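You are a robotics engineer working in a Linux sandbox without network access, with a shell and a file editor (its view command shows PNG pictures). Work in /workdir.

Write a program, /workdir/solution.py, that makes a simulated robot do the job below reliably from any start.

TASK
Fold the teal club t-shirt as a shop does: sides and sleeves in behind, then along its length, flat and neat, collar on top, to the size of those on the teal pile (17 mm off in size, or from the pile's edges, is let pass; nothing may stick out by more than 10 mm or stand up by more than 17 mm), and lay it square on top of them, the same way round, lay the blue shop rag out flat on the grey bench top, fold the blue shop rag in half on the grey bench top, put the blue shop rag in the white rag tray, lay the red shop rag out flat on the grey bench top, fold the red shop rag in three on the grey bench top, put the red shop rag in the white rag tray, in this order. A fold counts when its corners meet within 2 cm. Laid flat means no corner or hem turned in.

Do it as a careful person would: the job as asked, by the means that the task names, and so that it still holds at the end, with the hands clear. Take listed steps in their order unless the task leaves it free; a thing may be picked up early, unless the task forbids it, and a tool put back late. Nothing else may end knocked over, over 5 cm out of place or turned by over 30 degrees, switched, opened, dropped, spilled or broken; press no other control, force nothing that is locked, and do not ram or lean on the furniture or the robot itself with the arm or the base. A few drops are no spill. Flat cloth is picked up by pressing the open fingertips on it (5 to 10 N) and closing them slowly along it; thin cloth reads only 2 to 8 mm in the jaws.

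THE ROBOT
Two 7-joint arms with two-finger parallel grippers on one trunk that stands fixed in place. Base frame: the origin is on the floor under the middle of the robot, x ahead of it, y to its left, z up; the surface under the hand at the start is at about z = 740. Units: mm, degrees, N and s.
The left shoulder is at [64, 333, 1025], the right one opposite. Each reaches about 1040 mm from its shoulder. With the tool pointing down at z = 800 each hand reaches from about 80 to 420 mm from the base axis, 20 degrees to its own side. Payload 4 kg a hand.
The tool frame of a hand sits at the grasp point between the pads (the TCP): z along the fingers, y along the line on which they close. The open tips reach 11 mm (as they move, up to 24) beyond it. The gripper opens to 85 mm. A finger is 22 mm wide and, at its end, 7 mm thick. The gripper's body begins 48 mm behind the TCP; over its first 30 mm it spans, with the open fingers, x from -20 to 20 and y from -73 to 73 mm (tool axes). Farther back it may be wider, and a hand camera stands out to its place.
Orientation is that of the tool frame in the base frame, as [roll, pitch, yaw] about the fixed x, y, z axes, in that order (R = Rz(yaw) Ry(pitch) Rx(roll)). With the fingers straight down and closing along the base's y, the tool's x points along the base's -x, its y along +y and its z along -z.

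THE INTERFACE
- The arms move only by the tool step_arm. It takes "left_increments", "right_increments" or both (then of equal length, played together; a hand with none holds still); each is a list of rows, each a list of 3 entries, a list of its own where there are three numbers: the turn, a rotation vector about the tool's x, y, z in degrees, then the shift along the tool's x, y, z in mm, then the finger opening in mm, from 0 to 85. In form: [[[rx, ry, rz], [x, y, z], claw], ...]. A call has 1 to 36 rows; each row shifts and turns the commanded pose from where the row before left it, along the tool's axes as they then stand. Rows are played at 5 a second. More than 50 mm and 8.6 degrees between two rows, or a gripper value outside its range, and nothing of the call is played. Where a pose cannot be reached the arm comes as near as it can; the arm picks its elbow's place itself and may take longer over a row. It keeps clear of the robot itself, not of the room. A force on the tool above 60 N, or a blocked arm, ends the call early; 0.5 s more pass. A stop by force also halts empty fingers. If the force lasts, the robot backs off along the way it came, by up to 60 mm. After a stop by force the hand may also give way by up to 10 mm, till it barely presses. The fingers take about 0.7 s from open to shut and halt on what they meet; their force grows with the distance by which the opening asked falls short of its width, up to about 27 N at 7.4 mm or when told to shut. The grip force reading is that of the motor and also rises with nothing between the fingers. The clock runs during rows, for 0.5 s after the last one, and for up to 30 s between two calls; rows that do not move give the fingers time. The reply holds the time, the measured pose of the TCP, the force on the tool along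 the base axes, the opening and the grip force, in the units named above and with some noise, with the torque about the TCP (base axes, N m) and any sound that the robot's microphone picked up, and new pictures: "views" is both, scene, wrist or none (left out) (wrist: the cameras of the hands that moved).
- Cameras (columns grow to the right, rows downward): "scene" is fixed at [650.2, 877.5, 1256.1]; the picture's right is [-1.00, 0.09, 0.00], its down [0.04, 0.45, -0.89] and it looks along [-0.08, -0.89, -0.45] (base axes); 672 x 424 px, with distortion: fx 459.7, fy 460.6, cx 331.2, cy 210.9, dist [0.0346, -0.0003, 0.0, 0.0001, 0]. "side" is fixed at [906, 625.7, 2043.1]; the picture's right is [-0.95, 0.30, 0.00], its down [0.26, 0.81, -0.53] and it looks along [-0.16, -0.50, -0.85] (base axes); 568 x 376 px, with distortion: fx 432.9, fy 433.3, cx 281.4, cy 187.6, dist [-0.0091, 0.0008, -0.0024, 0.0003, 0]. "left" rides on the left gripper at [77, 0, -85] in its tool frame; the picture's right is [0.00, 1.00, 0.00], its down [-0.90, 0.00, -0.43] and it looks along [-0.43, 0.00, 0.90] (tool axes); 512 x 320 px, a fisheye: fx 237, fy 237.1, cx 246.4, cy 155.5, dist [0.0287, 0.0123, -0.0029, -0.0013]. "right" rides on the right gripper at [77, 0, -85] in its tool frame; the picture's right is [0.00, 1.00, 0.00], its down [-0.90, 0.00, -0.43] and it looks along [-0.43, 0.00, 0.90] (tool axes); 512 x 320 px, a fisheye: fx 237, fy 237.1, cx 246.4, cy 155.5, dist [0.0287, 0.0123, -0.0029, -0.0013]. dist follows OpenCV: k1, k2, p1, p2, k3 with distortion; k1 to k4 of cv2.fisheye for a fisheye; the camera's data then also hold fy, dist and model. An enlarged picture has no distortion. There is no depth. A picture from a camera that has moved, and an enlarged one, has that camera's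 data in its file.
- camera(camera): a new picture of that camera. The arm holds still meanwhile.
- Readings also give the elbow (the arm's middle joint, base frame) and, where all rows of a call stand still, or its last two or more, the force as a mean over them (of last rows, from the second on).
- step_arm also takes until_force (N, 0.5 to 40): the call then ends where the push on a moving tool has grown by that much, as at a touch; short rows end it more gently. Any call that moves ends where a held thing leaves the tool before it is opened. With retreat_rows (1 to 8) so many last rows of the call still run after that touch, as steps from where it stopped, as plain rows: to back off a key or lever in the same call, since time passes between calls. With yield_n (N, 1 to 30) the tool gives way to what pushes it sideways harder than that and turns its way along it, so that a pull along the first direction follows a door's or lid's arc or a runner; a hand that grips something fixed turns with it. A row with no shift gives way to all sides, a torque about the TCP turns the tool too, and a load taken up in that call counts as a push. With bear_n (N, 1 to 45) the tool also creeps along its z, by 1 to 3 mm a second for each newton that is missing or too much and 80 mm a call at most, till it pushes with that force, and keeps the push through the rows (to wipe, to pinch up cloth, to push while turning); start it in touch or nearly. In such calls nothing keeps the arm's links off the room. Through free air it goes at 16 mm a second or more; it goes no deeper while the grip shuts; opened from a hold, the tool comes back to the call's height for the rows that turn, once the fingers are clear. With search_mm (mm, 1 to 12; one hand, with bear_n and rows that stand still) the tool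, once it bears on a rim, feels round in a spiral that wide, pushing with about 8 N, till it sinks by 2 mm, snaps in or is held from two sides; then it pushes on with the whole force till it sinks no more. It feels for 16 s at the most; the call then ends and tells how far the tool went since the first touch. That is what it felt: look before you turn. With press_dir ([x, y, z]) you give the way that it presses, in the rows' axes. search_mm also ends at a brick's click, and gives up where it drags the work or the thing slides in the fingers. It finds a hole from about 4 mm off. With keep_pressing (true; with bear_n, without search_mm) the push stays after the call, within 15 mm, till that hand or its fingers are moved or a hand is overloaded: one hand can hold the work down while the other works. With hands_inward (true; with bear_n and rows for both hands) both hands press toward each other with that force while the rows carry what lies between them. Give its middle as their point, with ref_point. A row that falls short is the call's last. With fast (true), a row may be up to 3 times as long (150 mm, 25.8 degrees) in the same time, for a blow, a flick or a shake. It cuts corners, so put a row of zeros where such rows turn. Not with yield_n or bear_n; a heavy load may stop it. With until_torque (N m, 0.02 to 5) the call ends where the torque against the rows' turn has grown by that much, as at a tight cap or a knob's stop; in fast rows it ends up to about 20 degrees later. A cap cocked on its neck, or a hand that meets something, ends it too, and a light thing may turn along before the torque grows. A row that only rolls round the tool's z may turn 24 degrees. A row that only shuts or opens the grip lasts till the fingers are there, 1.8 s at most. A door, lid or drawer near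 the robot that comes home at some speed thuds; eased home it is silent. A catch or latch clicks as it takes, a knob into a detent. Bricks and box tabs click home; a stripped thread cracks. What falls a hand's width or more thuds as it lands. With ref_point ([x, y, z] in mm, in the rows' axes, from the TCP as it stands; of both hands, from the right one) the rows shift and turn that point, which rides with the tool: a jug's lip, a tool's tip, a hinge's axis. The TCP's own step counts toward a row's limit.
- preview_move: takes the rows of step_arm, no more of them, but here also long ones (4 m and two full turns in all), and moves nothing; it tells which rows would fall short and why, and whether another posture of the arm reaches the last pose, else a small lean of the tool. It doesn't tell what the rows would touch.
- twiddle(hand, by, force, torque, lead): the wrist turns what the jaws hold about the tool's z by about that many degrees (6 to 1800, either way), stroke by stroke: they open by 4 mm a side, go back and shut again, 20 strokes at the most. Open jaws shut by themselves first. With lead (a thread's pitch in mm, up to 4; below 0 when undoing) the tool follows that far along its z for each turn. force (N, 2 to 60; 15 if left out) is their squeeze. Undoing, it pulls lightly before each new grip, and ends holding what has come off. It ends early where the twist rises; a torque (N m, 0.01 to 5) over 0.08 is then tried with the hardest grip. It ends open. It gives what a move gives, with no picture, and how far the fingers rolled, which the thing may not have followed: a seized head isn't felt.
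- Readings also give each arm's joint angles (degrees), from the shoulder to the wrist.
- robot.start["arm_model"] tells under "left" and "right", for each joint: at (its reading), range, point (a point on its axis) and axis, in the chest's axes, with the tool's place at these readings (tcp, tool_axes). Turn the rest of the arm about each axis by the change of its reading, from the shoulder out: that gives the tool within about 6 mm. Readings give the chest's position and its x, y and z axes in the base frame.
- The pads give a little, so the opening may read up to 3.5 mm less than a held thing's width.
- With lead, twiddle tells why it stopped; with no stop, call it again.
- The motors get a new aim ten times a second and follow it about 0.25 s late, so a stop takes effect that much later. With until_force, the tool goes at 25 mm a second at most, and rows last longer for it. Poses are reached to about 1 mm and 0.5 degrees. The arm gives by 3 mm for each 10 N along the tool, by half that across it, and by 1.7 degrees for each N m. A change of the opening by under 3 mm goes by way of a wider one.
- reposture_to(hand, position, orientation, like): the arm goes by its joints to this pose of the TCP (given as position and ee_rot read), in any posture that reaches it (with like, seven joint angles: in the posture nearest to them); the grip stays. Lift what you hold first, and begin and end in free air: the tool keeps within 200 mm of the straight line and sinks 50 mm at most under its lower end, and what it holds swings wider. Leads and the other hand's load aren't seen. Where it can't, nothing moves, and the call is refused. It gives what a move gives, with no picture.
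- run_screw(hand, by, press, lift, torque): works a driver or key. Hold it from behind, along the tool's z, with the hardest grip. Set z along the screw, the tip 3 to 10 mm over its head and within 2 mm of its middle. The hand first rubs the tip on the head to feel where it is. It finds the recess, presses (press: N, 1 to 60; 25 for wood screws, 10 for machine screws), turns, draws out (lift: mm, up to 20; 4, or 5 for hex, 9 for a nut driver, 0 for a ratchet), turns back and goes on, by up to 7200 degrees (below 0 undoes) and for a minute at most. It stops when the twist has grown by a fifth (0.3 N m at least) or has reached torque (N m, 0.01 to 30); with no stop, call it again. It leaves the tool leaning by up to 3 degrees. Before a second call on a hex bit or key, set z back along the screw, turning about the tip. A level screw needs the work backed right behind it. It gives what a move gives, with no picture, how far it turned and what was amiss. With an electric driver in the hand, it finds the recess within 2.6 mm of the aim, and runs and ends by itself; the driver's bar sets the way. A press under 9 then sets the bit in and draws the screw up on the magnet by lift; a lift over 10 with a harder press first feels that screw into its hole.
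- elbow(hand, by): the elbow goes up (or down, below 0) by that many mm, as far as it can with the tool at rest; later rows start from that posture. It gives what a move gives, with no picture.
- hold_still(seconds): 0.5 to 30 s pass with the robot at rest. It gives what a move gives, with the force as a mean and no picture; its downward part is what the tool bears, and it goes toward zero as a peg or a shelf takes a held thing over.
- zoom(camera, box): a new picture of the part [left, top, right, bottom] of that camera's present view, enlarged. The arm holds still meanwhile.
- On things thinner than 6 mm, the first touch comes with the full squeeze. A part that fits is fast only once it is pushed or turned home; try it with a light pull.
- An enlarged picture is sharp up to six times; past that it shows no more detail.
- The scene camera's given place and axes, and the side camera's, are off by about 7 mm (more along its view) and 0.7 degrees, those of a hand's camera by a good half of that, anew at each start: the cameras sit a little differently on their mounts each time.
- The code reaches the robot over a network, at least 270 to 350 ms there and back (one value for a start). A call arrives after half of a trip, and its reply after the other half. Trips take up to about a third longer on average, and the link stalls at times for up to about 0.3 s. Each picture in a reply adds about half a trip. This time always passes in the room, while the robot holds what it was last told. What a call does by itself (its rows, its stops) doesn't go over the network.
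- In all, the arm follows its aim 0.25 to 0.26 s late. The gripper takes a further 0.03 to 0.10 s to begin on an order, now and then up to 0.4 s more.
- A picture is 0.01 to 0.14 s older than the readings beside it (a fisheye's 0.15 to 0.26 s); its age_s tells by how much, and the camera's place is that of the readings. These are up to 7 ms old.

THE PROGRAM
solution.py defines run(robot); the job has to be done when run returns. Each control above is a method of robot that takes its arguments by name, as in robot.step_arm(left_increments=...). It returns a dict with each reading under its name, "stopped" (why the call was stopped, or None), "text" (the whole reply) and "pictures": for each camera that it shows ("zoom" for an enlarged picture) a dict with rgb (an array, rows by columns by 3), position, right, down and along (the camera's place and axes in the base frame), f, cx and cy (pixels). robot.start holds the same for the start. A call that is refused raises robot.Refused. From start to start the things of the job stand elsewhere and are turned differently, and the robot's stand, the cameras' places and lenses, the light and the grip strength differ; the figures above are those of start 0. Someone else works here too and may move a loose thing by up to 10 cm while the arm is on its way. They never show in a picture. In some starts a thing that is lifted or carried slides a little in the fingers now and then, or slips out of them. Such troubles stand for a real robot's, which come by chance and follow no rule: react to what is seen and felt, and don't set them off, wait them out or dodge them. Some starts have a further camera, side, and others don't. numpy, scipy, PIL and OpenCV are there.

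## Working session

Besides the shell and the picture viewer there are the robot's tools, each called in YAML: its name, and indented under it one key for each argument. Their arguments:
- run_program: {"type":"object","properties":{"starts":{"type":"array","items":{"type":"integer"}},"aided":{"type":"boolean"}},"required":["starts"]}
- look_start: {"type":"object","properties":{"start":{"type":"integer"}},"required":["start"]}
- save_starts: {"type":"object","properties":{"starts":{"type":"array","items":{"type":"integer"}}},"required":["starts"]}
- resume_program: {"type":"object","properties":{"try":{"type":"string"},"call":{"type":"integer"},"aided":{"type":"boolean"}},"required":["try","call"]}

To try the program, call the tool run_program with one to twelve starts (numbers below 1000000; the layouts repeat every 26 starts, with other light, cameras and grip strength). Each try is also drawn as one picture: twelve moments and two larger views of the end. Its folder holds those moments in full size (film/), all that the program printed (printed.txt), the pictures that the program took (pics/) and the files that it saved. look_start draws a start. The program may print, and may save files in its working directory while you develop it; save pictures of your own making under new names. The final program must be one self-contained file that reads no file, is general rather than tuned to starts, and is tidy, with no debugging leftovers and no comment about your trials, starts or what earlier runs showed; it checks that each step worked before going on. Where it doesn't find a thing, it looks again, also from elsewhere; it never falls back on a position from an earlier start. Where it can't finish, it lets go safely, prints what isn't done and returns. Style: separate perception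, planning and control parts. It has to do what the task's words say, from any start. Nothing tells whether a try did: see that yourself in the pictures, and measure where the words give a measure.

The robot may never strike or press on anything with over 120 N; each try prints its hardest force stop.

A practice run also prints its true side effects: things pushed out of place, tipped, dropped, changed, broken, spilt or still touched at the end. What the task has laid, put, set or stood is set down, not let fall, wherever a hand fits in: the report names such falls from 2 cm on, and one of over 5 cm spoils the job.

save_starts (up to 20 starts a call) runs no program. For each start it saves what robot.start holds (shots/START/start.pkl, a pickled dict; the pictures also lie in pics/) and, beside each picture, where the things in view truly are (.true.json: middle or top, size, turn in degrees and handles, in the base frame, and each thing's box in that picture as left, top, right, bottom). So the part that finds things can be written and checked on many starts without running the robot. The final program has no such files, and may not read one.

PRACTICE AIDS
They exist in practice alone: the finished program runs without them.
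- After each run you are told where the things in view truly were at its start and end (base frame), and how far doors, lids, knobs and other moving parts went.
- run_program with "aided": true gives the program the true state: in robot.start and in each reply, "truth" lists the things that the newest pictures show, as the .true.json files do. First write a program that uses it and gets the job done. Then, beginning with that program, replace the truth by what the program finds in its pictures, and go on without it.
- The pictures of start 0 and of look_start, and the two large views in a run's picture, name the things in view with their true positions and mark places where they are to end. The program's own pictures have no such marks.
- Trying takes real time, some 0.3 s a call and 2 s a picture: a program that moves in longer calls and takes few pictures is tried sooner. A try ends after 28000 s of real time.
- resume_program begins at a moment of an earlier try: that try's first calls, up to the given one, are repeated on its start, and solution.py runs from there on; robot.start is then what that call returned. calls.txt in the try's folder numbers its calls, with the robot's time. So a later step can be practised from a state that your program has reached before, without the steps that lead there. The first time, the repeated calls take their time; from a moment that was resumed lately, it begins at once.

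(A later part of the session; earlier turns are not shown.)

```bash
cd /workdir; cat src/j_moves.py src/k_job.py
```

```text
# ======================================================================================
# The job
# ======================================================================================

def outline_points(polygon, step=40.0):
    """Points along a polygon's sides."""
    return np.concatenate([np.linspace(a, b, 1 + int(length(b - a) / step), endpoint=False)
                           for a, b in zip(polygon, np.roll(polygon, -1, 0))])


def cover_points(polygon):
    """Points along a polygon's sides, and a few within."""
    rim = outline_points(polygon)
    return np.concatenate([rim, (rim[::3] + rim.mean(0)) / 2])


def within_reach(place):
    return np.clip(place, (270, -420), (790, 560))


class Worker:
    """The moves that the job is made of. Each returns where the cloth should then lie."""

    def __init__(self, robot):
        self.room = Room()
        self.body = Body(robot, self.room)
        self.eyes = Eyes(self.body)
        self.fingers = Fingers(self.body)

    def holds(self, move):
        if move.finger_gap(self.room) < 4:
            return None
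        return plan_holds(self.body.arms, self.body.resting(), self.room, move.grips, move.stops)

    def take(self, name, moves):
        """Pinches the cloth for the first of these moves that the arms allow."""
        for move in moves:
            holds = self.holds(move)
            if holds:
                hook('plan', name, move.grips, holds, move.stops)
                with contextlib.suppress(NoWay):
                    self.fingers.pinch(holds)
                    return holds, move
        raise NoWay(f"the hands cannot {name}")

    def move(self, name, moves):
        holds, move = self.take(name, moves)
        self.fingers.carry(holds, move.stops, first=True)
        self.fingers.let_go(holds, move)
        return move.result

    def smooth(self, tip, outward, rub):
        """Strokes a corner of a cloth outward; with rub, first draws it inward, which brings out what lies under it."""
        grip = Grip(tip - 9 * outward, outward, 62, 0, play=20)
        holds = self.holds(Move([grip], [Stop(grip.spot, BENCH + 50)], outward, 0))
        if holds:
            hook('plan', 'iron%d' % rub, [grip], holds, holds[0].stops)
            self.fingers.smooth(holds[0], [(inner, 8) for inner in (*range(-5, -45, -8), *range(-45, 20, 8))] if rub
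                                else [(-31, opening) for opening in range(8, 63, 6)])

    def pat(self, spots, floor):
        """Pats a cloth flat at these spots."""
        stops = [Stop(spot, floor + height) for spot in spots for height in (47, V['plow'], V['plow'], 47)]
        holds = self.holds(Move([Grip(spots[0], (0, 1), 2, 0, play=60, floor=floor + 45)], stops, (0, 1), 0))
        if holds:
            hook('plan', 'pat', [holds[0].grip], holds, stops)
            self.fingers.pat(holds[0], stops)

    def draw_out(self, cloth, shape, grips, hang, home, bearings):
        """Lifts a cloth by the first of these grips that a hand can take, and lays it down drawn out long."""
        footprint = cover_points(np.array([(0, 30), (0, -30), (-hang / 2, -110), (-hang, -80), (-hang, 80), (-hang / 2, 110)]))

        def bother(places, bearing):
            return 0.3 * np.linalg.norm(places - direction(bearing) * hang / 2 - home, axis=1)

        def moves():
            placings = list(itertools.islice(self.room.placings(cloth, footprint, bearings, bother), 8))
            for some in (placings[:4], placings[4:]):
                for grip, (end, bearing, _) in itertools.product(grips, some):
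                    above = within_reach(end - direction(bearing) * (hang + V['drag1']))
                    stops = hang_stops([grip], shape.centre, hang + grip.floor - BENCH, above[None], 0)
                    stops += lay_stops(end[None], bearing, length(end - above), 0)
                    yield Move([grip], stops, direction(bearing), 20, result=(end + rotated(footprint, bearing), end))

        return self.move(f"draw the {CLOTHS[cloth]} out", moves())

    def lay_out(self, cloth, shape, grips, footprint, home, lead=None, wanted=None, targets=None, span=None, unroll=False, most=None):
        """Lifts a cloth by two grips, draws it taut and lays it down with the grips ahead.

        The footprint is the cloth as it should lie behind the grips. lead is the way that the cloth
        must go, as it lies now, for the right face to come up, and wanted is the best bearing.
        targets, if given, are the only places and bearings to choose from.
        """
        hang, middle = -footprint[:, 0].min(), (footprint.min(0) + footprint.max(0)) / 2
        gap = grips[0].held - grips[1].held
        line, span, footprint = unit(gap), span or length(gap), cover_points(footprint)

        def turn_for(bearing):
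            if lead is None:
                return wrap(bearing - heading(left_of(line)), 180)
            return wrap(bearing - heading(left_of(line) * np.sign(left_of(line) @ lead)))

        def crosses(bearing):
            apart = [rotated(gap, turn)[1] for turn in np.linspace(0, turn_for(bearing), 9)]
            return min(apart) < -115 and max(apart) > 115

        def bother(places, bearing):
            behind = places - direction(bearing) * (hang + 20)
            askew = abs(wrap(bearing, 180)) * 0.8 if wanted is None else abs(wrap(bearing - wanted)) * 1.5
            return (0.3 * np.linalg.norm(places + rotated(middle, bearing) - home, axis=1) + askew
                    + 0.6 * np.linalg.norm(behind - within_reach(behind), axis=1)
                    + 0.6 * np.linalg.norm(places - np.clip(places, (300, -300), (680, 330)), axis=1)
                    + 4 * max(abs(turn_for(bearing)) - 100, 0) + 1000 * crosses(bearing))

        def planned(end, bearing, width):
            turn, way = turn_for(bearing), direction(bearing)
            above = within_reach(end - way * (hang + V['drag2']))
            apart = np.outer((0.5, -0.5), rotated(line, turn))
            stops = hang_stops(grips, shape.centre, hang + grips[0].floor - BENCH, above + apart * min(span - 8, length(gap) + 30), turn)
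            stops += [Stop(above + apart * width, stops[-1].heights, turn)]
            stops += lay_stops(end + apart * width, bearing, length(end - above), turn)
            return Move(grips, stops, [unit(way + side) for side in apart], V['uforth'] if unroll else V['wipe'], unroll, (end, bearing))

        if not self.holds(Move(grips, [Stop([grip.held for grip in grips], PILE_TOP + 60)], line, 0)):
            targets = []
        elif targets is None:
            targets = itertools.islice(self.room.placings(cloth, footprint, range(0, 360, 15), bother), 10)
        holds, move = self.take(f"lay the {CLOTHS[cloth]} out", (
            planned(end, bearing, span) for end, bearing, *_ in targets if abs(turn_for(bearing)) < 135 and not crosses(bearing)))
        end, bearing = move.result
        self.fingers.carry(holds, move.stops[:-3], first=True)
        width = self.fingers.stretch(holds, most or span + 70) - V['slack']
        hook('span', span, width)
        move = planned(end, bearing, width)
        self.fingers.carry(holds, move.stops[-3:])
        self.fingers.let_go(holds, move)
        return end + rotated(footprint, bearing)


def farthest_tips(shape, place, count=4):
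    """The outline's tips that lie farthest from a place, well apart from each other."""
    tips = []
    for point in shape.rim[np.argsort(-np.linalg.norm(shape.rim - place, axis=1))]:
        if len(tips) < count and all(length(point - tip) > 70 for tip in tips):
            tips.append(point)
    return tips


def two_ends(shape):
    first = farthest_tips(shape, shape.centre, 1)[0]
    second = farthest_tips(shape, first, 1)[0]
    return farthest_tips(shape, second, 1)[0], second


def third_tip(shape, a, b):
    """The point of the outline that lies farthest from the line through two others."""
    return shape.rim[np.abs((shape.rim - a) @ left_of(unit(b - a))).argmax()]


def tip_grip(shape, tip, opening=44, **options):
    return Grip.across(tip, shape.outward(tip), opening, opening - 9, play=45, **options)


def top_grips(room, spot):
    """Grips that take the top layer of a cloth, away from its edges."""
    return [Grip(spot, direction(angle), 46, 23, play=45, floor=room.floor_at(spot)) for angle in (0, 90)]


def is_free(shape, lie, point):
    """Whether a point of the pattern's outline shows where it should, clear of the other layer."""
    return lie.clearance(point) > 12 and abs(shape.inside(lie.at(point))) < 28


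def as_planned(place, outward, reach):
    """Stands in for Shape.edge where a move is only thought through."""
    return place


def shoulder(across):
    half = np.array(SHIRT_HALF[3:6], float)
    return np.array([np.interp(abs(across), half[:, 1], half[:, 0]), across])


def side_folds(edge, lie, side, crease, outward):
    """The ways to fold one side of the shirt, with its sleeve, in over the line through crease."""
    grips = [Grip.across(edge(lie.spread((down, side * across)), outward, 50), outward, V['sw'], V['sd'], play=25, slide=V['sslide'], least=V['sleast'])
             for down, across in ((V['cuff'], 231), (V['hemd'], 157))]
    goals = [grip.edge - 2 * ((grip.edge - crease) @ outward + more) * outward for grip, more in zip(grips, (V['bulge'], V['bulge'] + V['taper']))]
    return (Move(grips, fold_stops(grips, goals, BENCH + V['sfloor'], lean), -outward, V['swipe'], opening=V['sopen'], rise=V['srise']) for lean in (V['slean'], 12))


def hem_folds(edge, strip):
    """The ways to fold the hem of the strip, whose axis points to the collar, up toward the collar."""
    crease = strip.at(strip.size[0] / 2 - V['L'], 0)
    grips = [Grip.across(edge(strip.at(-strip.size[0] / 2, across), -strip.axis, 30), -strip.axis, V['mw'], V['md'], play=25, slide=V['mslide'])
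             for across in (V['hemw'], -V['hemw'])]
    goals = [grip.edge + 2 * ((crease - grip.edge) @ strip.axis - V['hbulge']) * strip.axis for grip in grips]
    return (Move(grips, fold_stops(grips, goals, BENCH + V['hfloor'], lean), strip.axis, V['mwipe']) for lean in (30, 12, 0))


def fold_grips(edge, packet):
    """Grips on the fold that the packet's axis points to."""
    return [Grip.across(edge(packet.at(packet.size[0] / 2, across), packet.axis, 25), packet.axis, V['pw'], V['pd'], play=20, slide=V['pslide'], dip=V['pdip'])
            for across in (V['ps'], -V['ps'])]


def pile_transfers(edge, packet, pile):
    """The ways to lift the packet by its fold and lay it on the pile, turned over."""
    grips, goal = fold_grips(edge, packet), Box(pile.at(V['pback'], 0), -pile.axis, packet.size)
    for lean in sorted({V['tlean'], V['tlean'] / 2, 0}, reverse=True):
        yield Move(grips, transfer_stops(grips, packet, goal, PILE_TOP + V['pfloor'], True, lean), goal.axis, V['pwipe'], result=goal, opening=30)


class ShirtWork:
    """Lays the shirt flat, face down; folds it; and turns it over onto the pile."""

    HOME = np.array([520.0, 20.0])
    DETOUR = 500.0

    def __init__(self, worker):
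        self.worker, self.eyes, self.room = worker, worker.eyes, worker.room
        self.cloth, self.name = "teal", CLOTHS["teal"]
        self.lies, self.limit = [], math.inf

    def clear_pile(self):
        """Takes any rag that lies on the pile or against it out of the way."""
        for cloth in ("blue", "red"):
            for _ in range(4):
                shape = self.room.cloths.get(cloth)
                if shape and self.room.pile.distance(shape.rim).min() > 45:
                    break
                shape = self.eyes.look(cloth)
                grips = [tip_grip(shape, tip) for tip in farthest_tips(shape, self.room.pile.centre)
                         if self.room.pile.distance(tip) > 45]
                expected = None
                try:
                    expected, _ = self.worker.draw_out(cloth, shape, grips + top_grips(self.room, shape.middle), 330,
                                                       np.array([800.0, self.room.left - 200]), range(0, 360, 30))
                except Trouble as trouble:
                    hook('trouble', trouble)
                    self.worker.fingers.put_down()
                self.eyes.look(cloth, expected)

    def cost(self, moves):
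        """What the first of these moves that the arms allow would cost them; infinite if there is none."""
        return next((holds[0].cost + 60 * rank for rank, holds in enumerate(map(self.worker.holds, moves)) if holds), math.inf)

    def effort(self, lie):
        """What it would cost the arms to fold the shirt from where it lies flat, and to put it away."""
        down, half, total = direction(lie.angle), V['W'] / 2, 0.0
        folds = [side_folds(as_planned, lie, side, lie.at((0, side * half)), side * left_of(down)) for side in (1, -1)]
        for moves in folds + [hem_folds(as_planned, Box(lie.at((SHIRT_LENGTH / 2, 0)), -down, (SHIRT_LENGTH, 2 * half)))]:
            total += self.cost(moves)
            if total == math.inf:
                return total
        packet = Box(lie.at((V['L'] / 2, 0)), down, (V['L'], 2 * half))
        return total + min(self.cost(pile_transfers(as_planned, packet, self.room.pile)), self.DETOUR)

    def good_lies(self):
        """The lies of the flat shirt from which all of the folding can be done; the easiest first."""
        def bother(places, bearing):
            middles, hems = (places + direction(bearing) * SHIRT_LENGTH * share for share in (0.5, 1))
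            return (0.3 * np.linalg.norm(middles - self.HOME, axis=1) + np.maximum(hems[:, 0] - 780, 0)
                    + 0.3 * abs(wrap(bearing, 180)) + 0.3 * abs(wrap(bearing - heading(self.room.pile.axis))))

        found = []
        for bearings in (range(-75, 76, 15), range(135, 226, 15)):
            placings = self.room.placings("teal", cover_points((SHIRT - (5, 0)) * (1, 1.06)), bearings, bother)
            for origin, angle, cost in itertools.islice(placings, 12):
                lie = Lie(SHIRT, *origin, angle)
                found.append((cost + self.effort(lie), lie))
                if sum(cost < self.DETOUR for cost, _ in found) >= 5:
                    break
            if sum(cost < self.DETOUR for cost, _ in found) >= 2:
                break
        hook('lies', *['%.0f:%d,%d,%d' % (cost, *lie.origin, lie.angle) for cost, lie in found])
        found.sort(key=lambda entry: entry[0])
        self.limit = found[0][0] + 130
        return [lie for cost, lie in found if cost < self.limit]

    def flatten(self, expected=None, done=()):
        done = list(done)
        self.lies = self.lies or self.good_lies()
        for count in range(V['moves']):
            shape = self.eyes.look("teal", expected)
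            flat, creased = shape.fit(SHIRT)
            lie = creased if creased.score > flat.score + 0.035 else flat
            hook('fit', shape, lie, flat, creased)
            hook('gaps', shape.inside(flat.spread(SHIRT[[2, 5, 6, 9, 10, 13, 14, 17]])))
            if flat.score > V['sflat'] - 0.01 * (count > 10) and not shape.printed:
                if self.effort(flat) < self.limit + 20 * count:
                    return shape, flat
                self.lies.sort(key=lambda good: length(good.origin - flat.origin) < 50 and abs(wrap(good.angle - flat.angle)) < 15)
            try:
                expected, move = self.open(shape, lie, done)
            except Trouble as trouble:
                hook('trouble', trouble)
                self.worker.fingers.put_down()
                expected, move = None, ("slip", None)
            done.append(move)
        raise Trouble("the t-shirt does not come to lie flat")

    def lays(self, shape, lie):
        """The ways to lay the shirt out by its shoulders or by the corners of its hem, as arguments of lay_out."""
        shoulders, hems = [shoulder(V['U']), shoulder(-V['U'])], [SHIRT[9], SHIRT[10]]
        for kind, pair, ahead in (("shoulders", shoulders, -1), ("hem", hems, 1)):
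            if all(is_free(shape, lie, p) for p in pair) and lie.over(pair[0]) == lie.over(pair[1]):
                face_up = shape.printed == (lie.over(pair[0]) == lie.over((150, 0)))
                ways = [lie.way(p, (ahead, (0.45 if ahead < 0 else 1) * np.sign(p[1]))) for p in pair]
                edges = [(shape.edge if ahead < 0 else shape.tip)(lie.at(p), way, 35) for p, way in zip(pair, ways)]
                line, bearing = pair[0][0] - 20 * ahead, 90 - 90 * ahead
                yield kind, dict(grips=[Grip.across(edge, way, V['lw'], V['ld']) for edge, way in zip(edges, ways)],
                                 footprint=(SHIRT * (1, 1.08) - (line, 0)) * ahead, home=self.HOME,
                                 wanted=bearing + (self.lies[0].angle if self.lies else 0),
                                 lead=lie.way(pair[0], (ahead, 0)) * (-1 if face_up else 1), span=2 * pair[0][1] - 20,
                                 targets=[(good.at((line, 0)), good.angle + bearing) for good in self.lies])

    def open(self, shape, lie, done):
        """One move toward having the shirt flat, face down and in a good lie.

        done holds the moves so far: their kind and the place held.
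        """
        worker, kinds = self.worker, [move[0] for move in done]
        misled = shape.area < 100000 and len(kinds) > 1 and set(kinds[-2:]) <= {"shoulders", "hem"}
        lays = list(self.lays(shape, lie)) if lie.score > 0.84 and not misled else []
        lays += [(kind, dict(lay, targets=None)) for kind, lay in lays]
        for kind, lay in sorted(lays, key=lambda entry: kinds[-1:] == [entry[0]]):
            if kinds[-2:] != [kind] * 2:
                with contextlib.suppress(NoWay):
                    hook('kind', kind)
                    return worker.lay_out("teal", shape, **lay), (kind, None)
        ends, drawn = two_ends(shape), kinds[-1:] == ["draw"]
        third = third_tip(shape, *ends)
        if drawn and (length(ends[0] - ends[1]) > 465 or kinds[-2:] == ["draw"] * 2):
            with contextlib.suppress(NoWay):
                hook('kind', 'ends')
                return worker.lay_out("teal", shape, [tip_grip(shape, tip, V['ew']) for tip in ends],
                                      np.array([(0.0, 265), (0, -265), (-300, -150), (-300, 150)]), self.HOME, most=580), ("ends", None)
        if not drawn and shape.area > 60000 and kinds[-2:] != ["third"] * 2:
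            for end in sorted(ends, key=lambda end: -length(end - third)):
                with contextlib.suppress(NoWay):
                    hook('kind', 'third')
                    return worker.lay_out("teal", shape, [tip_grip(shape, tip, V['ew']) for tip in (third, end)],
                                          np.array([(0.0, 230), (0, -230), (-390, -160), (-390, 160)]), self.HOME, most=560), ("third", None)
        tips = farthest_tips(shape, done[-1][1] if drawn else shape.centre)
        if not drawn and shape.area > 60000:
            tips.insert(0, third)
        if not done and V['clear']:
            tips = [corner.tip for corner in shape.corners() if corner.flaw < 20] + tips
        hook('kind', 'draw')
        return self.draw(shape, [tip_grip(shape, tip, V['dw'], least=0.6) for tip in tips] + top_grips(self.room, shape.middle))

    def draw(self, shape, grips):
        expected, place = self.worker.draw_out("teal", shape, grips, 520, self.HOME + (60, 0), (90, 270, 75, 105, 255, 285))
        return expected, ("draw", place)

    def fold(self, shape, lie):
        """Folds the flat shirt; gives its shape and its box, whose axis points away from the collar."""
        worker, out = self.worker, left_of(direction(lie.angle))
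        worker.move("fold the first side", side_folds(shape.edge, lie, 1, lie.at((0, V['W'] / 2 + V['first'])), out))
        shape = self.eyes.look("teal")
        crease = np.array([shape.edge(lie.at((down, V['W'] / 2 - 10)), out, 50) for down in np.linspace(70, 400, 12)])
        hook('crease', (crease - lie.origin) @ out)
        down = rotated(unit(crease[6:10].mean(0) - crease[:4].mean(0)), math.degrees(V['taper'] / 280))
        moved = shape.refit(SHIRT, [*lie.origin, lie.angle, heading(out), V['W'] / 2])
        hook('fit', shape, moved, lie, moved)
        if moved.score > 0.92 and abs(wrap(moved.angle - lie.angle)) < 15:
            hook('moved', (moved.origin - lie.origin) @ out, moved.angle - lie.angle)
            lie = moved
        worker.move("fold the second side", side_folds(shape.edge, lie, -1, crease[:5].mean(0) - left_of(down) * V['W2'], -left_of(down)))
        shape = self.eyes.look("teal", z=BENCH + 6)
        strip = shape.box(-down).reaching(shape.rim)
        hook('box', strip)
        if V['pat1']:
            worker.pat([strip.at(strip.size[0] / 2 - down, across * way) for down, way in ((90, 1), (120, -1), (150, 1))
                        for across in (-45, -15, 15, 45)], BENCH)
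            shape = self.eyes.look("teal", z=BENCH + 6)
            strip = shape.box(strip.axis).reaching(shape.rim)
        worker.move("fold the hem up", hem_folds(shape.edge, strip))
        return self.look_at_packet(Box(strip.at((strip.size[0] - V['L']) / 2, 0), -strip.axis, (V['L'], V['W'])))

    def turns(self, shape, packet):
        """Moves that put the packet down elsewhere on the bench; first those to where it can go on the pile from."""
        grips, pile = fold_grips(shape.edge, packet), self.room.pile

        def bother(places, bearing):
            return (0.4 * np.linalg.norm(places - self.HOME, axis=1) + abs(wrap(bearing - heading(pile.axis)))
                    + 3 * max(abs(wrap(bearing - heading(packet.axis))) - 90, 0))

        footprint = cover_points(Box((0, 0), (1, 0), packet.size + 60).outline())
        goals = [Box(place, direction(bearing), packet.size) for place, bearing, _ in
                 itertools.islice(self.room.placings("teal", footprint, range(0, 360, 15), bother), 8)]
        handy = (goal for goal in goals if self.cost(pile_transfers(as_planned, goal, pile)) < math.inf)
        for goal in itertools.chain(handy, goals):
            yield Move(grips, transfer_stops(grips, packet, goal, BENCH + 4), goal.axis, 20, result=goal, opening=30)

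    def put_away(self, shape, packet):
        pile = self.eyes.pile()
        for _ in range(3):
            if self.cost(pile_transfers(shape.edge, packet, pile)) < math.inf:
                break
            goal = self.worker.move("turn the t-shirt", self.turns(shape, packet))
            shape, packet = self.look_at_packet(goal)
        self.worker.move("put the t-shirt on the pile", pile_transfers(shape.edge, packet, pile))
        return self.look_at_pile()

    def look_at_pile(self):
        pile = self.room.pile
        shape = self.eyes.look("teal", pile.outline(10), z=PILE_TOP + 12, with_pile=True)
        local = pile.local(shape.rim)
        hook('box', Box(pile.at(*(local.max(0) + local.min(0)) / 2), pile.axis, np.ptp(local, axis=0)), local.min(0), local.max(0), pile.centre, heading(pile.axis))
        return shape

    def look_at_packet(self, expected):
        """The packet's shape and its box, whose axis points to its fold."""
        shape = self.eyes.look("teal", expected.outline(), z=BENCH + 10)
        box = shape.box(-expected.axis).reaching(shape.rim)
        hook('box', box)
        return shape, Box(box.centre, -box.axis, box.size)
```

```bash
cd /workdir; cat src/l_rags.py src/z_dev.py; cat exp/e20.py exp/e21.py
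```

```text
def showing_hems(shape):
    """The pairs of square corners that are the two ends of one hem; the clearest first."""
    found = []
    for a, b in itertools.combinations(shape.corners(), 2):
        line, span = unit(b.tip - a.tip), length(b.tip - a.tip)
        out = left_of(line) * np.sign(left_of(line) @ a.outward)
        askew = max(abs(wrap(heading(a.outward) - heading(out - line))), abs(wrap(heading(b.outward) - heading(out + line))))
        if RAG_SIDE - 40 < span < RAG_SIDE + 16 and askew < 24 and max(a.flaw, b.flaw) < 24:
            found.append((a.flaw + b.flaw + 0.5 * askew + 0.4 * abs(span - RAG_SIDE) + 0.1 * abs(wrap(heading(out), 180)), a, b, out))
    return [entry[1:] for entry in sorted(found, key=lambda entry: entry[0])]


def corner_grip(shape, corner, out):
    """A grip near a square corner, on the side that faces out."""
    toward = min(corner.ways, key=lambda way: abs(way @ out))
    return Grip.across(shape.edge(corner.tip + V['sc'] * toward, out, 15), out, V['hw'], V['hd'], play=20)


def hem_grip(shape, corner, side, distance):
    """A grip on one of a corner's sides."""
    way = corner.ways[side]
    out = left_of(way) * np.sign(left_of(way) @ corner.outward)
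    return Grip.across(shape.edge(corner.tip + distance * way, out, 20), out, V['hw'], V['hd'], play=30)


def spread_corners(shape):
    """The flaw, place and direction of each corner of a rag that shows at about its full size, else nothing."""
    box = shape.box((1, 0))
    if shape.area < 0.92 * RAG_SIDE ** 2 or np.abs(box.size - RAG_SIDE).max() > 20:
        return []
    ways = [unit(place - box.centre) for place in box.outline()]
    tips = [shape.tip(place, way, 40) for place, way in zip(box.outline(), ways)]
    flaws = [25 * max(shape.bluntness(tip) - 1.15, 0) - shape.inside(place) for tip, place in zip(tips, box.outline())]
    hook('flaws', box.size, np.array(flaws))
    return list(zip(flaws, tips, ways))


def lies_flat(shape, corners, leeway):
    """Whether the rag shows at its full size, with four sharp corners."""
    return (shape.area > V['farea'] - 200 * leeway and shape.box((1, 0)).size.min() > RAG_SIDE - 8 - leeway / 2
            and max(flaw for flaw, _, _ in corners) < 13.5 + leeway)


class RagWork:
    """Lays a rag flat, folds it and puts it in the tray."""

    HOME = np.array([530.0, 20.0])
    SPREAD = RAG - (RAG_SIDE / 2 - 20, 0)

    def __init__(self, worker, cloth, layers):
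        self.worker, self.eyes, self.room = worker, worker.eyes, worker.room
        self.cloth, self.layers, self.name = cloth, layers, CLOTHS[cloth]

    def flatten(self, expected=None, done=()):
        done, smoothed = list(done), 0
        for count in range(V['moves']):
            shape = self.eyes.look(self.cloth, expected)
            hook('corners', shape)
            corners = spread_corners(shape)
            curled = [corner[1:] for corner in corners if smoothed < 2 and corner[0] > (V['iron'], 13.5)[smoothed]]
            if corners and not curled and lies_flat(shape, corners, max(count - V['easy'], 0)):
                hook('flat', True)
                return shape
            try:
                for tip, way in curled:
                    self.worker.smooth(tip, way, rub=smoothed > 0)
                smoothed = smoothed + 1 if curled else 0
                if not curled:
                    expected, move = self.open(shape, done)
                    done.append(move)
            except Trouble as trouble:
                hook('trouble', trouble)
                self.worker.fingers.put_down()
                expected = None
                done.append(("slip", None))
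        raise Trouble(f"the {self.name} does not come to lie flat")

    def open(self, shape, done):
        """One move toward having the rag flat; done holds the moves so far: their kind and the place held."""
        worker, kinds = self.worker, [move[0] for move in done]
        stuck = kinds[-1:] == ["hem"] and shape.area < 45000 or kinds[-3:] == ["hem"] * 3 and shape.area < 66000
        for a, b, out in [] if stuck else showing_hems(shape)[:2]:
            with contextlib.suppress(NoWay):
                hook('kind', 'hem', V['var'])
                return worker.lay_out(self.cloth, shape, [corner_grip(shape, c, out) for c in (a, b)], self.SPREAD, self.HOME, out, unroll=True), ("hem", None)
        sides = [(corner, side) for corner in shape.corners() if corner.flaw < 14 for side in (0, 1)]
        sides.sort(key=lambda entry: 3 * entry[0].flaw - entry[0].runs[entry[1]])
        for corner, side in sides[:3] if shape.area > 45000 and (shape.area > 66000 or kinds[-2:] != ["part"] * 2) else []:
            if corner.runs[side] > 146 + V['sc']:
                far = hem_grip(shape, corner, side, min(corner.runs[side] - 16, 264 - V['sc']))
                with contextlib.suppress(NoWay):
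                    hook('kind', 'part', V['var'])
                    return worker.lay_out(self.cloth, shape, [corner_grip(shape, corner, far.outward), far], self.SPREAD, self.HOME, far.outward, unroll=True), ("part", None)
        for corner, side in sides[:4] if kinds[-1:] != ["slant"] else []:
            tip = farthest_tips(shape, corner.tip, 1)[0]
            if corner.runs[side] > 80 and length(tip - corner.tip) > 300:
                grips = [hem_grip(shape, corner, side, min(corner.runs[side] - 20, V['offd'])), tip_grip(shape, tip)]
                with contextlib.suppress(NoWay):
                    hook('kind', 'slant', corner.runs[side])
                    return worker.lay_out(self.cloth, shape, grips, np.array([(15.0, 170), (15, -170), (-90, -200), (-230, 0), (-90, 200)]), self.HOME), ("slant", None)
        held = done[-1][1] if kinds[-1:] == ["draw"] else None
        tips = farthest_tips(shape, shape.centre if held is None else held)
        if held is None:
            tips = [corner.tip for corner in shape.corners() if corner.flaw < 10 and min(corner.runs) < 180] + tips
        hook('kind', 'draw')
        return self.draw(shape, [tip_grip(shape, tip) for tip in tips] + top_grips(self.room, shape.middle))

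    def draw(self, shape, grips):
        expected, place = self.worker.draw_out(self.cloth, shape, grips, 370, self.HOME, (90, 270, 75, 105, 255, 285, 60, 120, 240, 300))
        return expected, ("draw", place)

    def unfold(self, shape, box):
        """Lays the folded rag out again by its top layer."""
        spots = [box.at(32 - box.size[0] / 2, across) for across in (105, -105)]
        if shape.inside(np.array(spots)).min() > 15:
            grips = [Grip(spot, -box.axis, 40, 30, play=25, floor=self.room.floor_at(spot)) for spot in spots]
            with contextlib.suppress(NoWay):
                hook('kind', 'unfold')
                return self.worker.lay_out(self.cloth, shape, grips, self.SPREAD, self.HOME, unroll=True), ("unfold", None)
        return self.draw(shape, top_grips(self.room, shape.middle))

    def ways_to_fold(self, shape):
        space = self.room.space(self.cloth)
        for hint in V['hints']:
            box = shape.box(hint)
            sides = left_of(box.axis), -left_of(box.axis)
            along = box.size[0] * (0.5 - 1 / self.layers)
            spots = [shape.edge(box.at(along, 0) + side * box.size[1] / 2, side, 25) - V['rin'] * side for side in sides]
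            if self.layers == 2:
                grips = [Grip(spot, box.axis, V['rw'], V['rw'] / 2, play=10) for spot in spots]
                stops = halving_stops(grips, -box.axis, RAG_SIDE / 2 - grips[0].spare)
            else:
                grips = [Grip(spot, box.axis, V['rw'], V['rw'] / 2, play=10, slide=V['zslide']) for spot in spots]
                run = box.size[0] * 2 / 3 - V['zb'] - (1 - V['zslide']) * grips[0].spare
                stops = fold_stops(grips, [spot - run * box.axis for spot in spots], BENCH + V['zf'], V['flean'])
            if space(stops[-1].places - 30 * box.axis).min() > 5:
                yield Move(grips, stops, -box.axis, V['rwipe'], result=-box.axis, rise=V['rrise'])

    def fold(self, shape):
        """Folds the flat rag; gives its shape and its box, whose axis points to the fold that was held."""
        way = self.worker.move(f"fold the {self.name}", self.ways_to_fold(shape))
        shape = self.eyes.look(self.cloth, z=BENCH + 5)
        box = shape.box(way)
        hook('box', box)
        return shape, box

    def ways_to_tray(self, shape, box, tray):
        how, sign = V['how'], -1 if V['how'] == 'far' else 1
        box = Box(box.centre, sign * box.axis, box.size)
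        floor = TRAY_FLOOR + V['rfloor'] * (self.layers == 3) if tray is self.room.tray else BENCH
        for across, back in ((V['cs'], V['back']), (68, V['back']), (V['cs'], V['back'] + 12), (68, V['back'] + 12)):
            for way in sorted((left_of(tray.axis), -left_of(tray.axis)), key=lambda way: -way @ box.axis):
                goal = Box(tray.centre - back * way, way, box.size)
                result = Box(goal.centre, sign * way, box.size)
                if how == 'ends':
                    outs = left_of(box.axis), -left_of(box.axis)
                    grips = [Grip.across(shape.edge(box.centre + out * box.size[1] / 2, out, 25), out, V['cw'], V['cd'], play=10, dip=V['dip'], slide=V['cslide']) for out in outs]
                    yield Move(grips, level_stops(grips, box, goal, floor), [left_of(way), -left_of(way)], V['cforth'] if V['cunroll'] else 14, V['cunroll'], result=result, opening=22)
                elif how == 'straddle':
                    grips = [Grip(box.at(0, side * across), box.axis, 85, 0, play=0, least=0.6) for side in (1, -1)]
                    yield Move(grips, level_stops(grips, box, goal, floor), way, 0, result=result, opening=85)
                else:
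                    grips = [Grip.across(shape.edge(box.at(box.size[0] / 2, side * across), box.axis, 25), box.axis, V['cw'], V['cd'], play=15,
                                         dip=V['dip'], slide=V['cslide']) for side in (1, -1)]
                    yield Move(grips, transfer_stops(grips, box, goal, floor, lean=V['clean']), way, V['cforth'], V['cunroll'], result, opening=V['copen'], rise=V['crise'])

    def put_away(self, shape, box, tray=None):
        goal = self.worker.move(f"put the {self.name} in the tray", self.ways_to_tray(shape, box, tray or self.eyes.tray()))
        shape = self.eyes.look(self.cloth, goal.outline(), z=BENCH + 5 if tray else TRAY_FLOOR + 4)
        box = shape.box(goal.axis)
        hook('box', box)
        return shape, box


import pickle,traceback,os
np.set_printoptions(precision=1,suppress=True,linewidth=170)
V=dict(n=6,press=7,flean=30,tlean=25,tlow=4,wipe=20,taut=1.5,slack=14,drag1=140,drag2=70,drag3=8,U=165,snap=False,film=False,
 arc=((0.15, 0.42, 0), (0.5, 0.8, 0), (0.78, 0.66, 0.5), (0.94, 0.33, 1), (1.0, 0.0, 1)),moves=14,hints=((1,0),(-1,0),(0,1),(0,-1)),rin=13,rw=42,rlean=30,rdrag=25,rlow=4,zb=0,zf=4,zslide=1,cw=36,cd=24,cs=85,back=8,cforth=2,cunroll=True,
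 farea=71000,blunt=1.5,rfloor=5,uback=10,uforth=12,kpress=5,sc=14,hw=44,hd=34,offd=120,var='',dip=3,cslide=1,how='near',iron=10,easy=8,rwipe=20,rrise=1,clean=0,copen=30,crise=1,ipress=4,idip=0,plow=6,
 cuff=136,hemd=415,bulge=3,taper=3,sfloor=2,sw=36,sd=28,swipe=20,sslide=0,sleast=1.85,sopen=20,srise=1,slean=30,hemw=66,L=230,hbulge=6,hfloor=8,mw=40,md=32,mwipe=20,mslide=0,W=185,W2=185,first=12,pw=44,pd=34,ps=62,pslide=0,pdip=0,pback=8,pfloor=6,pwipe=30,
 sflat=0.95,lw=37,ld=29,ew=40,dw=38,clear=False,pat1=False)
NAMES=dict(teal='teal club t-shirt',blue='blue shop rag',red='red shop rag')
LOG=open('log.txt','w');D=dict(n=0,k=0)
def log(*a): print(*a,file=LOG,flush=True)
class Spy:
    def __init__(s,r): s.r=r;s.start=r.start;s.Refused=r.Refused;s.n=0;s.t=0;s.truth={}
    def __getattr__(s,name):
        def f(**k):
            t=time.time();rep=getattr(s.r,name)(**k);s.n+=1;s.t=rep.get('t') or s.t
            for th in rep.get('truth') or []: s.truth[th['name']+('_top' if 'top' in th else '')]=th
            hs=[h for h in HANDS if h+'_increments' in k or k.get('hand')==h]
            odd=[l[:150] for l in rep['text'].split('\n') if ':' not in l[:24] and 'allow a turn' not in l and name not in('camera','zoom')]
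            log('  #%d'%s.n,name,len(k.get(hs[0]+'_increments',[])) if hs else k.get('camera'),{a:b for a,b in k.items() if a in('bear_n','until_force','fast')} or '','t',rep.get('t') or '',*['%s %s F%s w%s q%s'%(h[0],np.round(rep[h+'_position']).astype(int),np.array(rep[h+'_force']),rep[h+'_width'],np.round(rep[h+'_joint angles'][:3]).astype(int)) for h in hs if h+'_position' in rep],*odd)
            return rep
        return f
def shown(s):
    c=s.colours;g=c[...,0]-(c[...,1]+c[...,2])/3+4.9
    return np.ascontiguousarray((np.clip(np.exp(np.stack([g+c[...,2],g,g+c[...,1]],-1))-3,0,255)*(s.merit>0)[...,None]).astype(np.uint8))
DG=Grid((200,-450),(900,650),1.25)
def poly(P,col=(0,255,255),closed=True): cv2.polylines(D['im'],[(DG.index(np.array(P))[:,::-1]*8).astype(np.int32)],closed,col,1,cv2.LINE_AA,3)
def text(t,row=0): cv2.putText(D['im'],t,(8,60+26*row),0,0.8,(255,255,255),2)
def save(): cv2.imwrite('o%02d.jpg'%D['n'],D['im'],[cv2.IMWRITE_JPEG_QUALITY,92])
def SCENE(J):
    if 'scene' not in D: D['scene']=J.body.robot.camera(camera='scene')['pictures']['scene']
    return D['scene']
def survey(J,key=None):
    f='/workdir/out/survey_%s.pkl'%key
    if key and os.path.exists(f):
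        d=pickle.load(open(f,'rb'));E=J.eyes;E.mounts,E.colours=d['m'],d['c'];E.sample=E.view('left',d['p']);R=J.room;R.left,R.right=d['lr'];R.pile,R.tray=Box(*d['pile']),Box(*d['tray']);return
    J.eyes.survey();R=J.room
    if key: pickle.dump(dict(m=J.eyes.mounts,c=J.eyes.colours,p=J.body.picture('left'),lr=(R.left,R.right),pile=(R.pile.centre,R.pile.axis,R.pile.size),tray=(R.tray.centre,R.tray.axis,R.tray.size)),open(f,'wb'))
def hook(kind,*a):
    J=D['J'];R=D['R']
    if kind=='look':
        cloth,shape,views=a;D['n']+=1;D['im']=shown(Sight(DG,shape.sight.z,views));t=R.truth.get(NAMES[cloth])
        log('LOOK',D['n'],cloth,'t',R.t,'area %.0f'%shape.area,'views',len(views),*([t['own_corners'],t.get('neck'),'open',t['lies_open'],'top',t['top_z']] if t else []))
        if cloth=='teal' and shape.sight.z>780: log('PILE',[v for k,v in R.truth.items() if 'folded' in k])
        if t: text('top %d open %.2f'%(t['top_z']-740,t['lies_open']),1)
        for b in (J.room.pile,J.room.tray): poly(b.outline(),(200,200,200))
        s=shape.sight;pickle.dump(dict(cloth=cloth,corner=s.grid.corner,z=s.z,colours=cv2.imencode('.jpg',shown(s),[cv2.IMWRITE_JPEG_QUALITY,96])[1],mask=np.packbits(shape.mask),shape=s.grid.shape,truth=t),open('s%02d.pkl'%D['n'],'wb'))
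        save()
    elif kind=='fit':
        shape,lie,flat,creased=a;log('FIT flat %.3f creased %.3f'%(flat.score,creased.score),shape.printed)
        text('%.2f %.2f'%(flat.score,creased.score))
        if lie.score>0.8:
            P=lie.spread(lie.pattern);poly(P)
            if lie.creased: poly(lie.mirror(P),(255,0,255))
        save()
    elif kind=='corners':
        for c in a[0].corners():
            poly([c.tip+c.ways[0]*c.runs[0],c.tip,c.tip+c.ways[1]*c.runs[1]],closed=False)
        log('CORNERS',*['%s %.0f %s'%(c.tip.round(),c.flaw,np.round(c.runs)) for c in a[0].corners()]);save()
    elif kind=='box':
        log('BOX',a[0].centre,'%.1f'%heading(a[0].axis),a[0].size,*a[1:]);poly(a[0].outline());text('%d x %d'%tuple(a[0].size));save()
    elif kind=='plan':
        name,grips,holds,stops=a
        log('PLAN',name,'#%d'%R.n,*['%s %s %s -> %s %s'%(h.hand[0],h.grip.edge.round(),h.pinch[3:].round(),stops[-1].places[h.index].round(),h.pose(stops[-1])[3:].round()) for h in holds]);text(name,2)
        P=np.array([(*h.grip.edge,740) for h in holds]+[(*stops[-1].places[h.index],740) for h in holds]);D['focus']=np.vstack([P+(50,0,0),P-(50,0,0),P+(0,0,140)])
        for h in holds:
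            t=h.pinch[:3]+tool_axes(h.pinch)@fingertips(h.grip.opening);c=direction(h.pinch[3]+90);col=(0,255,0) if h.hand=='left' else (0,120,255)
            for sg in(1,-1): poly(Box(t[:2]+sg*c*(h.grip.opening/2+3.5),c,(7,22)).outline(),col)
            poly([s.places[h.index] for s in stops[-3:]],col,False)
        save()
    elif callable(V.get(kind)): V[kind](*a)
    elif kind=='strip': pass
    elif kind in('hover','pinched','laid','released','film'):
        if kind in('pinched','laid'): log(kind.upper(),*[J.body.width(h.hand) for h in a[0]])
        if V['film'] and kind!='hover':
            P=D['focus'];c=SCENE(J);q=(P-c['position'])@np.array([c['right'],c['down'],c['along']]).T;px=q[:,:2]/q[:,2:]*c['f']+(c['cx'],c['cy'])
            lo,hi=np.clip(px.min(0),0,(600,380)),np.clip(px.max(0),30,(671,423));im=J.body.robot.zoom(camera='scene',box=[int(v) for v in(*lo,*hi)])['pictures']['zoom']['rgb'][...,::-1]
            im=cv2.resize(im,(480,int(480*im.shape[0]/im.shape[1])),interpolation=cv2.INTER_AREA);cv2.putText(im,'%d %s'%(D['n'],kind),(2,30),0,0.5,(0,255,255));D['f']=D.get('f',0)+1;cv2.imwrite('f%02d.jpg'%D['f'],im)
        if V['snap'] and kind!='hover':
            h=a[0][0].hand;p=J.body.picture(h);D['k']+=1;im=p['rgb'][90:290,146:346,::-1].copy();cv2.putText(im,'%d %s'%(D['n'],kind),(2,12),0,0.4,(0,255,255));cv2.imwrite('w%02d.jpg'%D['k'],im)
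    else: log(kind.upper(),*a)
def closeup(place,label,half=45,z=BENCH+3):
    J=D['J'];hand='left' if place[1]>0 else 'right';arm=J.body.arms[hand];yaw=J.body.pose(hand)[3]
    pose=arm.posed((*place,z+75),yaw);pose[:2]-=(tool_axes(pose)@(45,0,0))[:2]
    if length(J.body.pose(hand)[:3]-pose[:3])<130: J.body.go({hand:[pose]},openings={hand:85})
    else: J.body.travel({hand:pose},{hand:85})
    g=Grid.around([place],half,half/150);v=J.eyes.closer(hand,J.eyes.sample.from_pose(J.body.pose(hand)),Box(place,(1,0),(2*half,2*half)).outline(),z)
    im=np.clip(v.top(g,z)[0][...,::-1]*1.3,0,255).astype(np.uint8).copy();cv2.putText(im,label,(2,30),0,0.5,(0,255,255));D['k']+=1;cv2.imwrite('w%02d.jpg'%D['k'],im)
def run(robot):
    D['start']=STARTS.get(tuple(int(v) for v in robot.start['pictures'].get('scene',{'position':[0,0]})['position'][:2]))
    D['R']=Spy(robot);log('KEYS',list(robot.start),os.getcwd(),time.time())
    if 'arm_model' not in robot.start or 'left_position' not in robot.start:
        r=robot.hold_still(seconds=0.5);D['R'].start={'chest position':[0.1,-0.1,1024.8],**robot.start,**r,'arm_model':MODEL};D['t0']=r['t']
    D['J']=Worker(D['R'])
    try: main(D['J'],D['start'])
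    except Exception: log(traceback.format_exc());print(traceback.format_exc()[-200:])
def main(J,start):
    J.eyes.survey();R=D['R']
    k=[0,1,2,3,5,7,8,9,11,14,15,19].index(start) if start is not None else 0
    V.update(clear=k%2==1,dw=(38,36,38)[k%3])
    SIDES=[dict(sfloor=2,swipe=20),dict(sfloor=8,swipe=22,srise=4),dict(sfloor=6,swipe=0,sopen=30),dict(sfloor=5,swipe=10,sopen=34,sw=34,sd=24,sslide=1,slean=40)]
    HEMS=[dict(hfloor=8,mwipe=20,mslide=0),dict(hfloor=14,mwipe=24,mslide=1),dict(hfloor=12,mwipe=8,mslide=1,mw=44,md=34)]
    PILES=[dict(pw=44,pd=34,pslide=0,pdip=0,tlean=25,pfloor=6,pwipe=30),dict(pw=42,pd=28,pslide=1,pdip=4,tlean=25,pfloor=8,pwipe=15),dict(pw=42,pd=28,pslide=1,pdip=4,tlean=0,pfloor=6,pwipe=25),dict(pw=46,pd=34,pslide=1,pdip=4,tlean=35,pfloor=10,pwipe=0)]
    S=ShirtWork(J);S.clear_pile();base=dict(V);exp,done=None,[]
    for i in range(4):
        V.update(base);a,b,c=(k+i*2+i//2)%4,(k+i)%3,(k//3+i)%4
        V.update(SIDES[a]);V.update(HEMS[b]);V.update(PILES[c]);V['pat1']=(k//4+i)%2==0
        log('VAR side%d hem%d pile%d pat%d clear%d dw%d'%(a,b,c,V['pat1'],V['clear'],V['dw']))
        try:
            shape,lie=S.flatten(exp,done)
            shape,box=S.fold(shape,lie);shape=S.put_away(shape,box);P=J.room.pile
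            J.pat([P.at(*p) for p in((-92,-62),(-92,62),(-62,62),(-62,-62),(0,-40),(0,0),(0,40),(60,60),(60,0),(60,-60))],PILE_TOP+3)
            shape=S.look_at_pile()
            if R.t>440: return
            hook('kind','off');exp,m=S.draw(shape,top_grips(J.room,P.at(55,-45)));done=[m]
        except Trouble as e:
            log('TROUBLE',e);J.fingers.put_down();exp,done=None,[]
            if R.t>440: return
def main(J,start):
    J.eyes.survey();R=D['R']
    k=[0,1,2,3,5,7,8,9,11,14,15,19].index(start) if start is not None else 0
    try:
        ShirtWork(J).clear_pile();sh=J.eyes.look('teal')
        J.draw_out('teal',sh,[tip_grip(sh,t) for t in farthest_tips(sh,sh.centre)],400,np.array([900.,30.]),(90,270));J.eyes.look('teal',np.array([[750,-200],[950,200],[750,200.]]))
    except Trouble as e: log('TROUBLE',e);J.fingers.put_down()
    n=2 if k%12 in(0,3,5,8,10) else 3;c=('blue','red')[k%2]
    HF=[dict(rdrag=70,rlow=4,rwipe=20,rrise=1),dict(rdrag=35,rlow=8,rwipe=16,rrise=4),dict(rdrag=70,rlow=8,rwipe=16,rrise=4,rw=34)]
    ZF=[dict(zslide=0,zb=0),dict(zslide=0,zb=4,rw=34,zf=8,rwipe=16,rrise=4),dict(zslide=0.5,zb=4,rw=36,zf=8)]
    HT=[dict(how='near'),dict(how='near',cslide=-1,dip=4),dict(how='near',cw=30,cd=18,cunroll=False,cforth=14,clean=25,copen=22,crise=3),dict(how='near',cs=110,cunroll=False,cforth=14,clean=25,copen=22,crise=3)]
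    ZT=[dict(how='near',dip=5),dict(how='far',dip=5,cd=28,cw=40),dict(how='ends',cslide=-1,dip=4,cunroll=True),dict(how='near',cslide=-1,dip=6,cd=28,cw=42),dict(how='far',cslide=-1,dip=6,cd=28,cw=42)]
    F,T=(HF,HT) if n==2 else (ZF,ZT)
    W=RagWork(J,c,n);V.update(moves=12,easy=4);base=dict(V);exp,done=None,[];a=b=k
    class Late(Exception): pass
    def late(*x):
        if R.t>900: raise Late
    V['corners_']=None;op=W.open
    def opened(*x): late();return op(*x)
    W.open=opened
    try:
      while R.t<880:
        V.update(base)
        try:
            shape=W.flatten(exp,done)
            a+=1;V.update(F[a%len(F)]);log('VAR F%d.%d'%(n,a%len(F)));shape,box=W.fold(shape);W0=272/n
            for i in range(2):
                if abs(box.size[0]-W0)>16 or abs(box.size[1]-274)>16 or abs(shape.area/(272*W0)-1)>0.15 or R.t>950: break
                V.update(base);b+=1;V.update(T[b%len(T)]);log('VAR T%d.%d.%d'%(n,b%len(T),i))
                if R.t>800: W.put_away(shape,box);return
                shape,box=W.put_away(shape,box,Box(W.HOME+(-30,0),left_of(rotated(box.axis,20*(-1)**b)),TRAY_SIZE))
            if R.t>820: return
            V.update(base);exp,m=W.unfold(shape,box);done=[m]
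        except Trouble as e:
            log('TROUBLE',e);J.fingers.put_down();exp,done=None,[]
    except Late: pass
```

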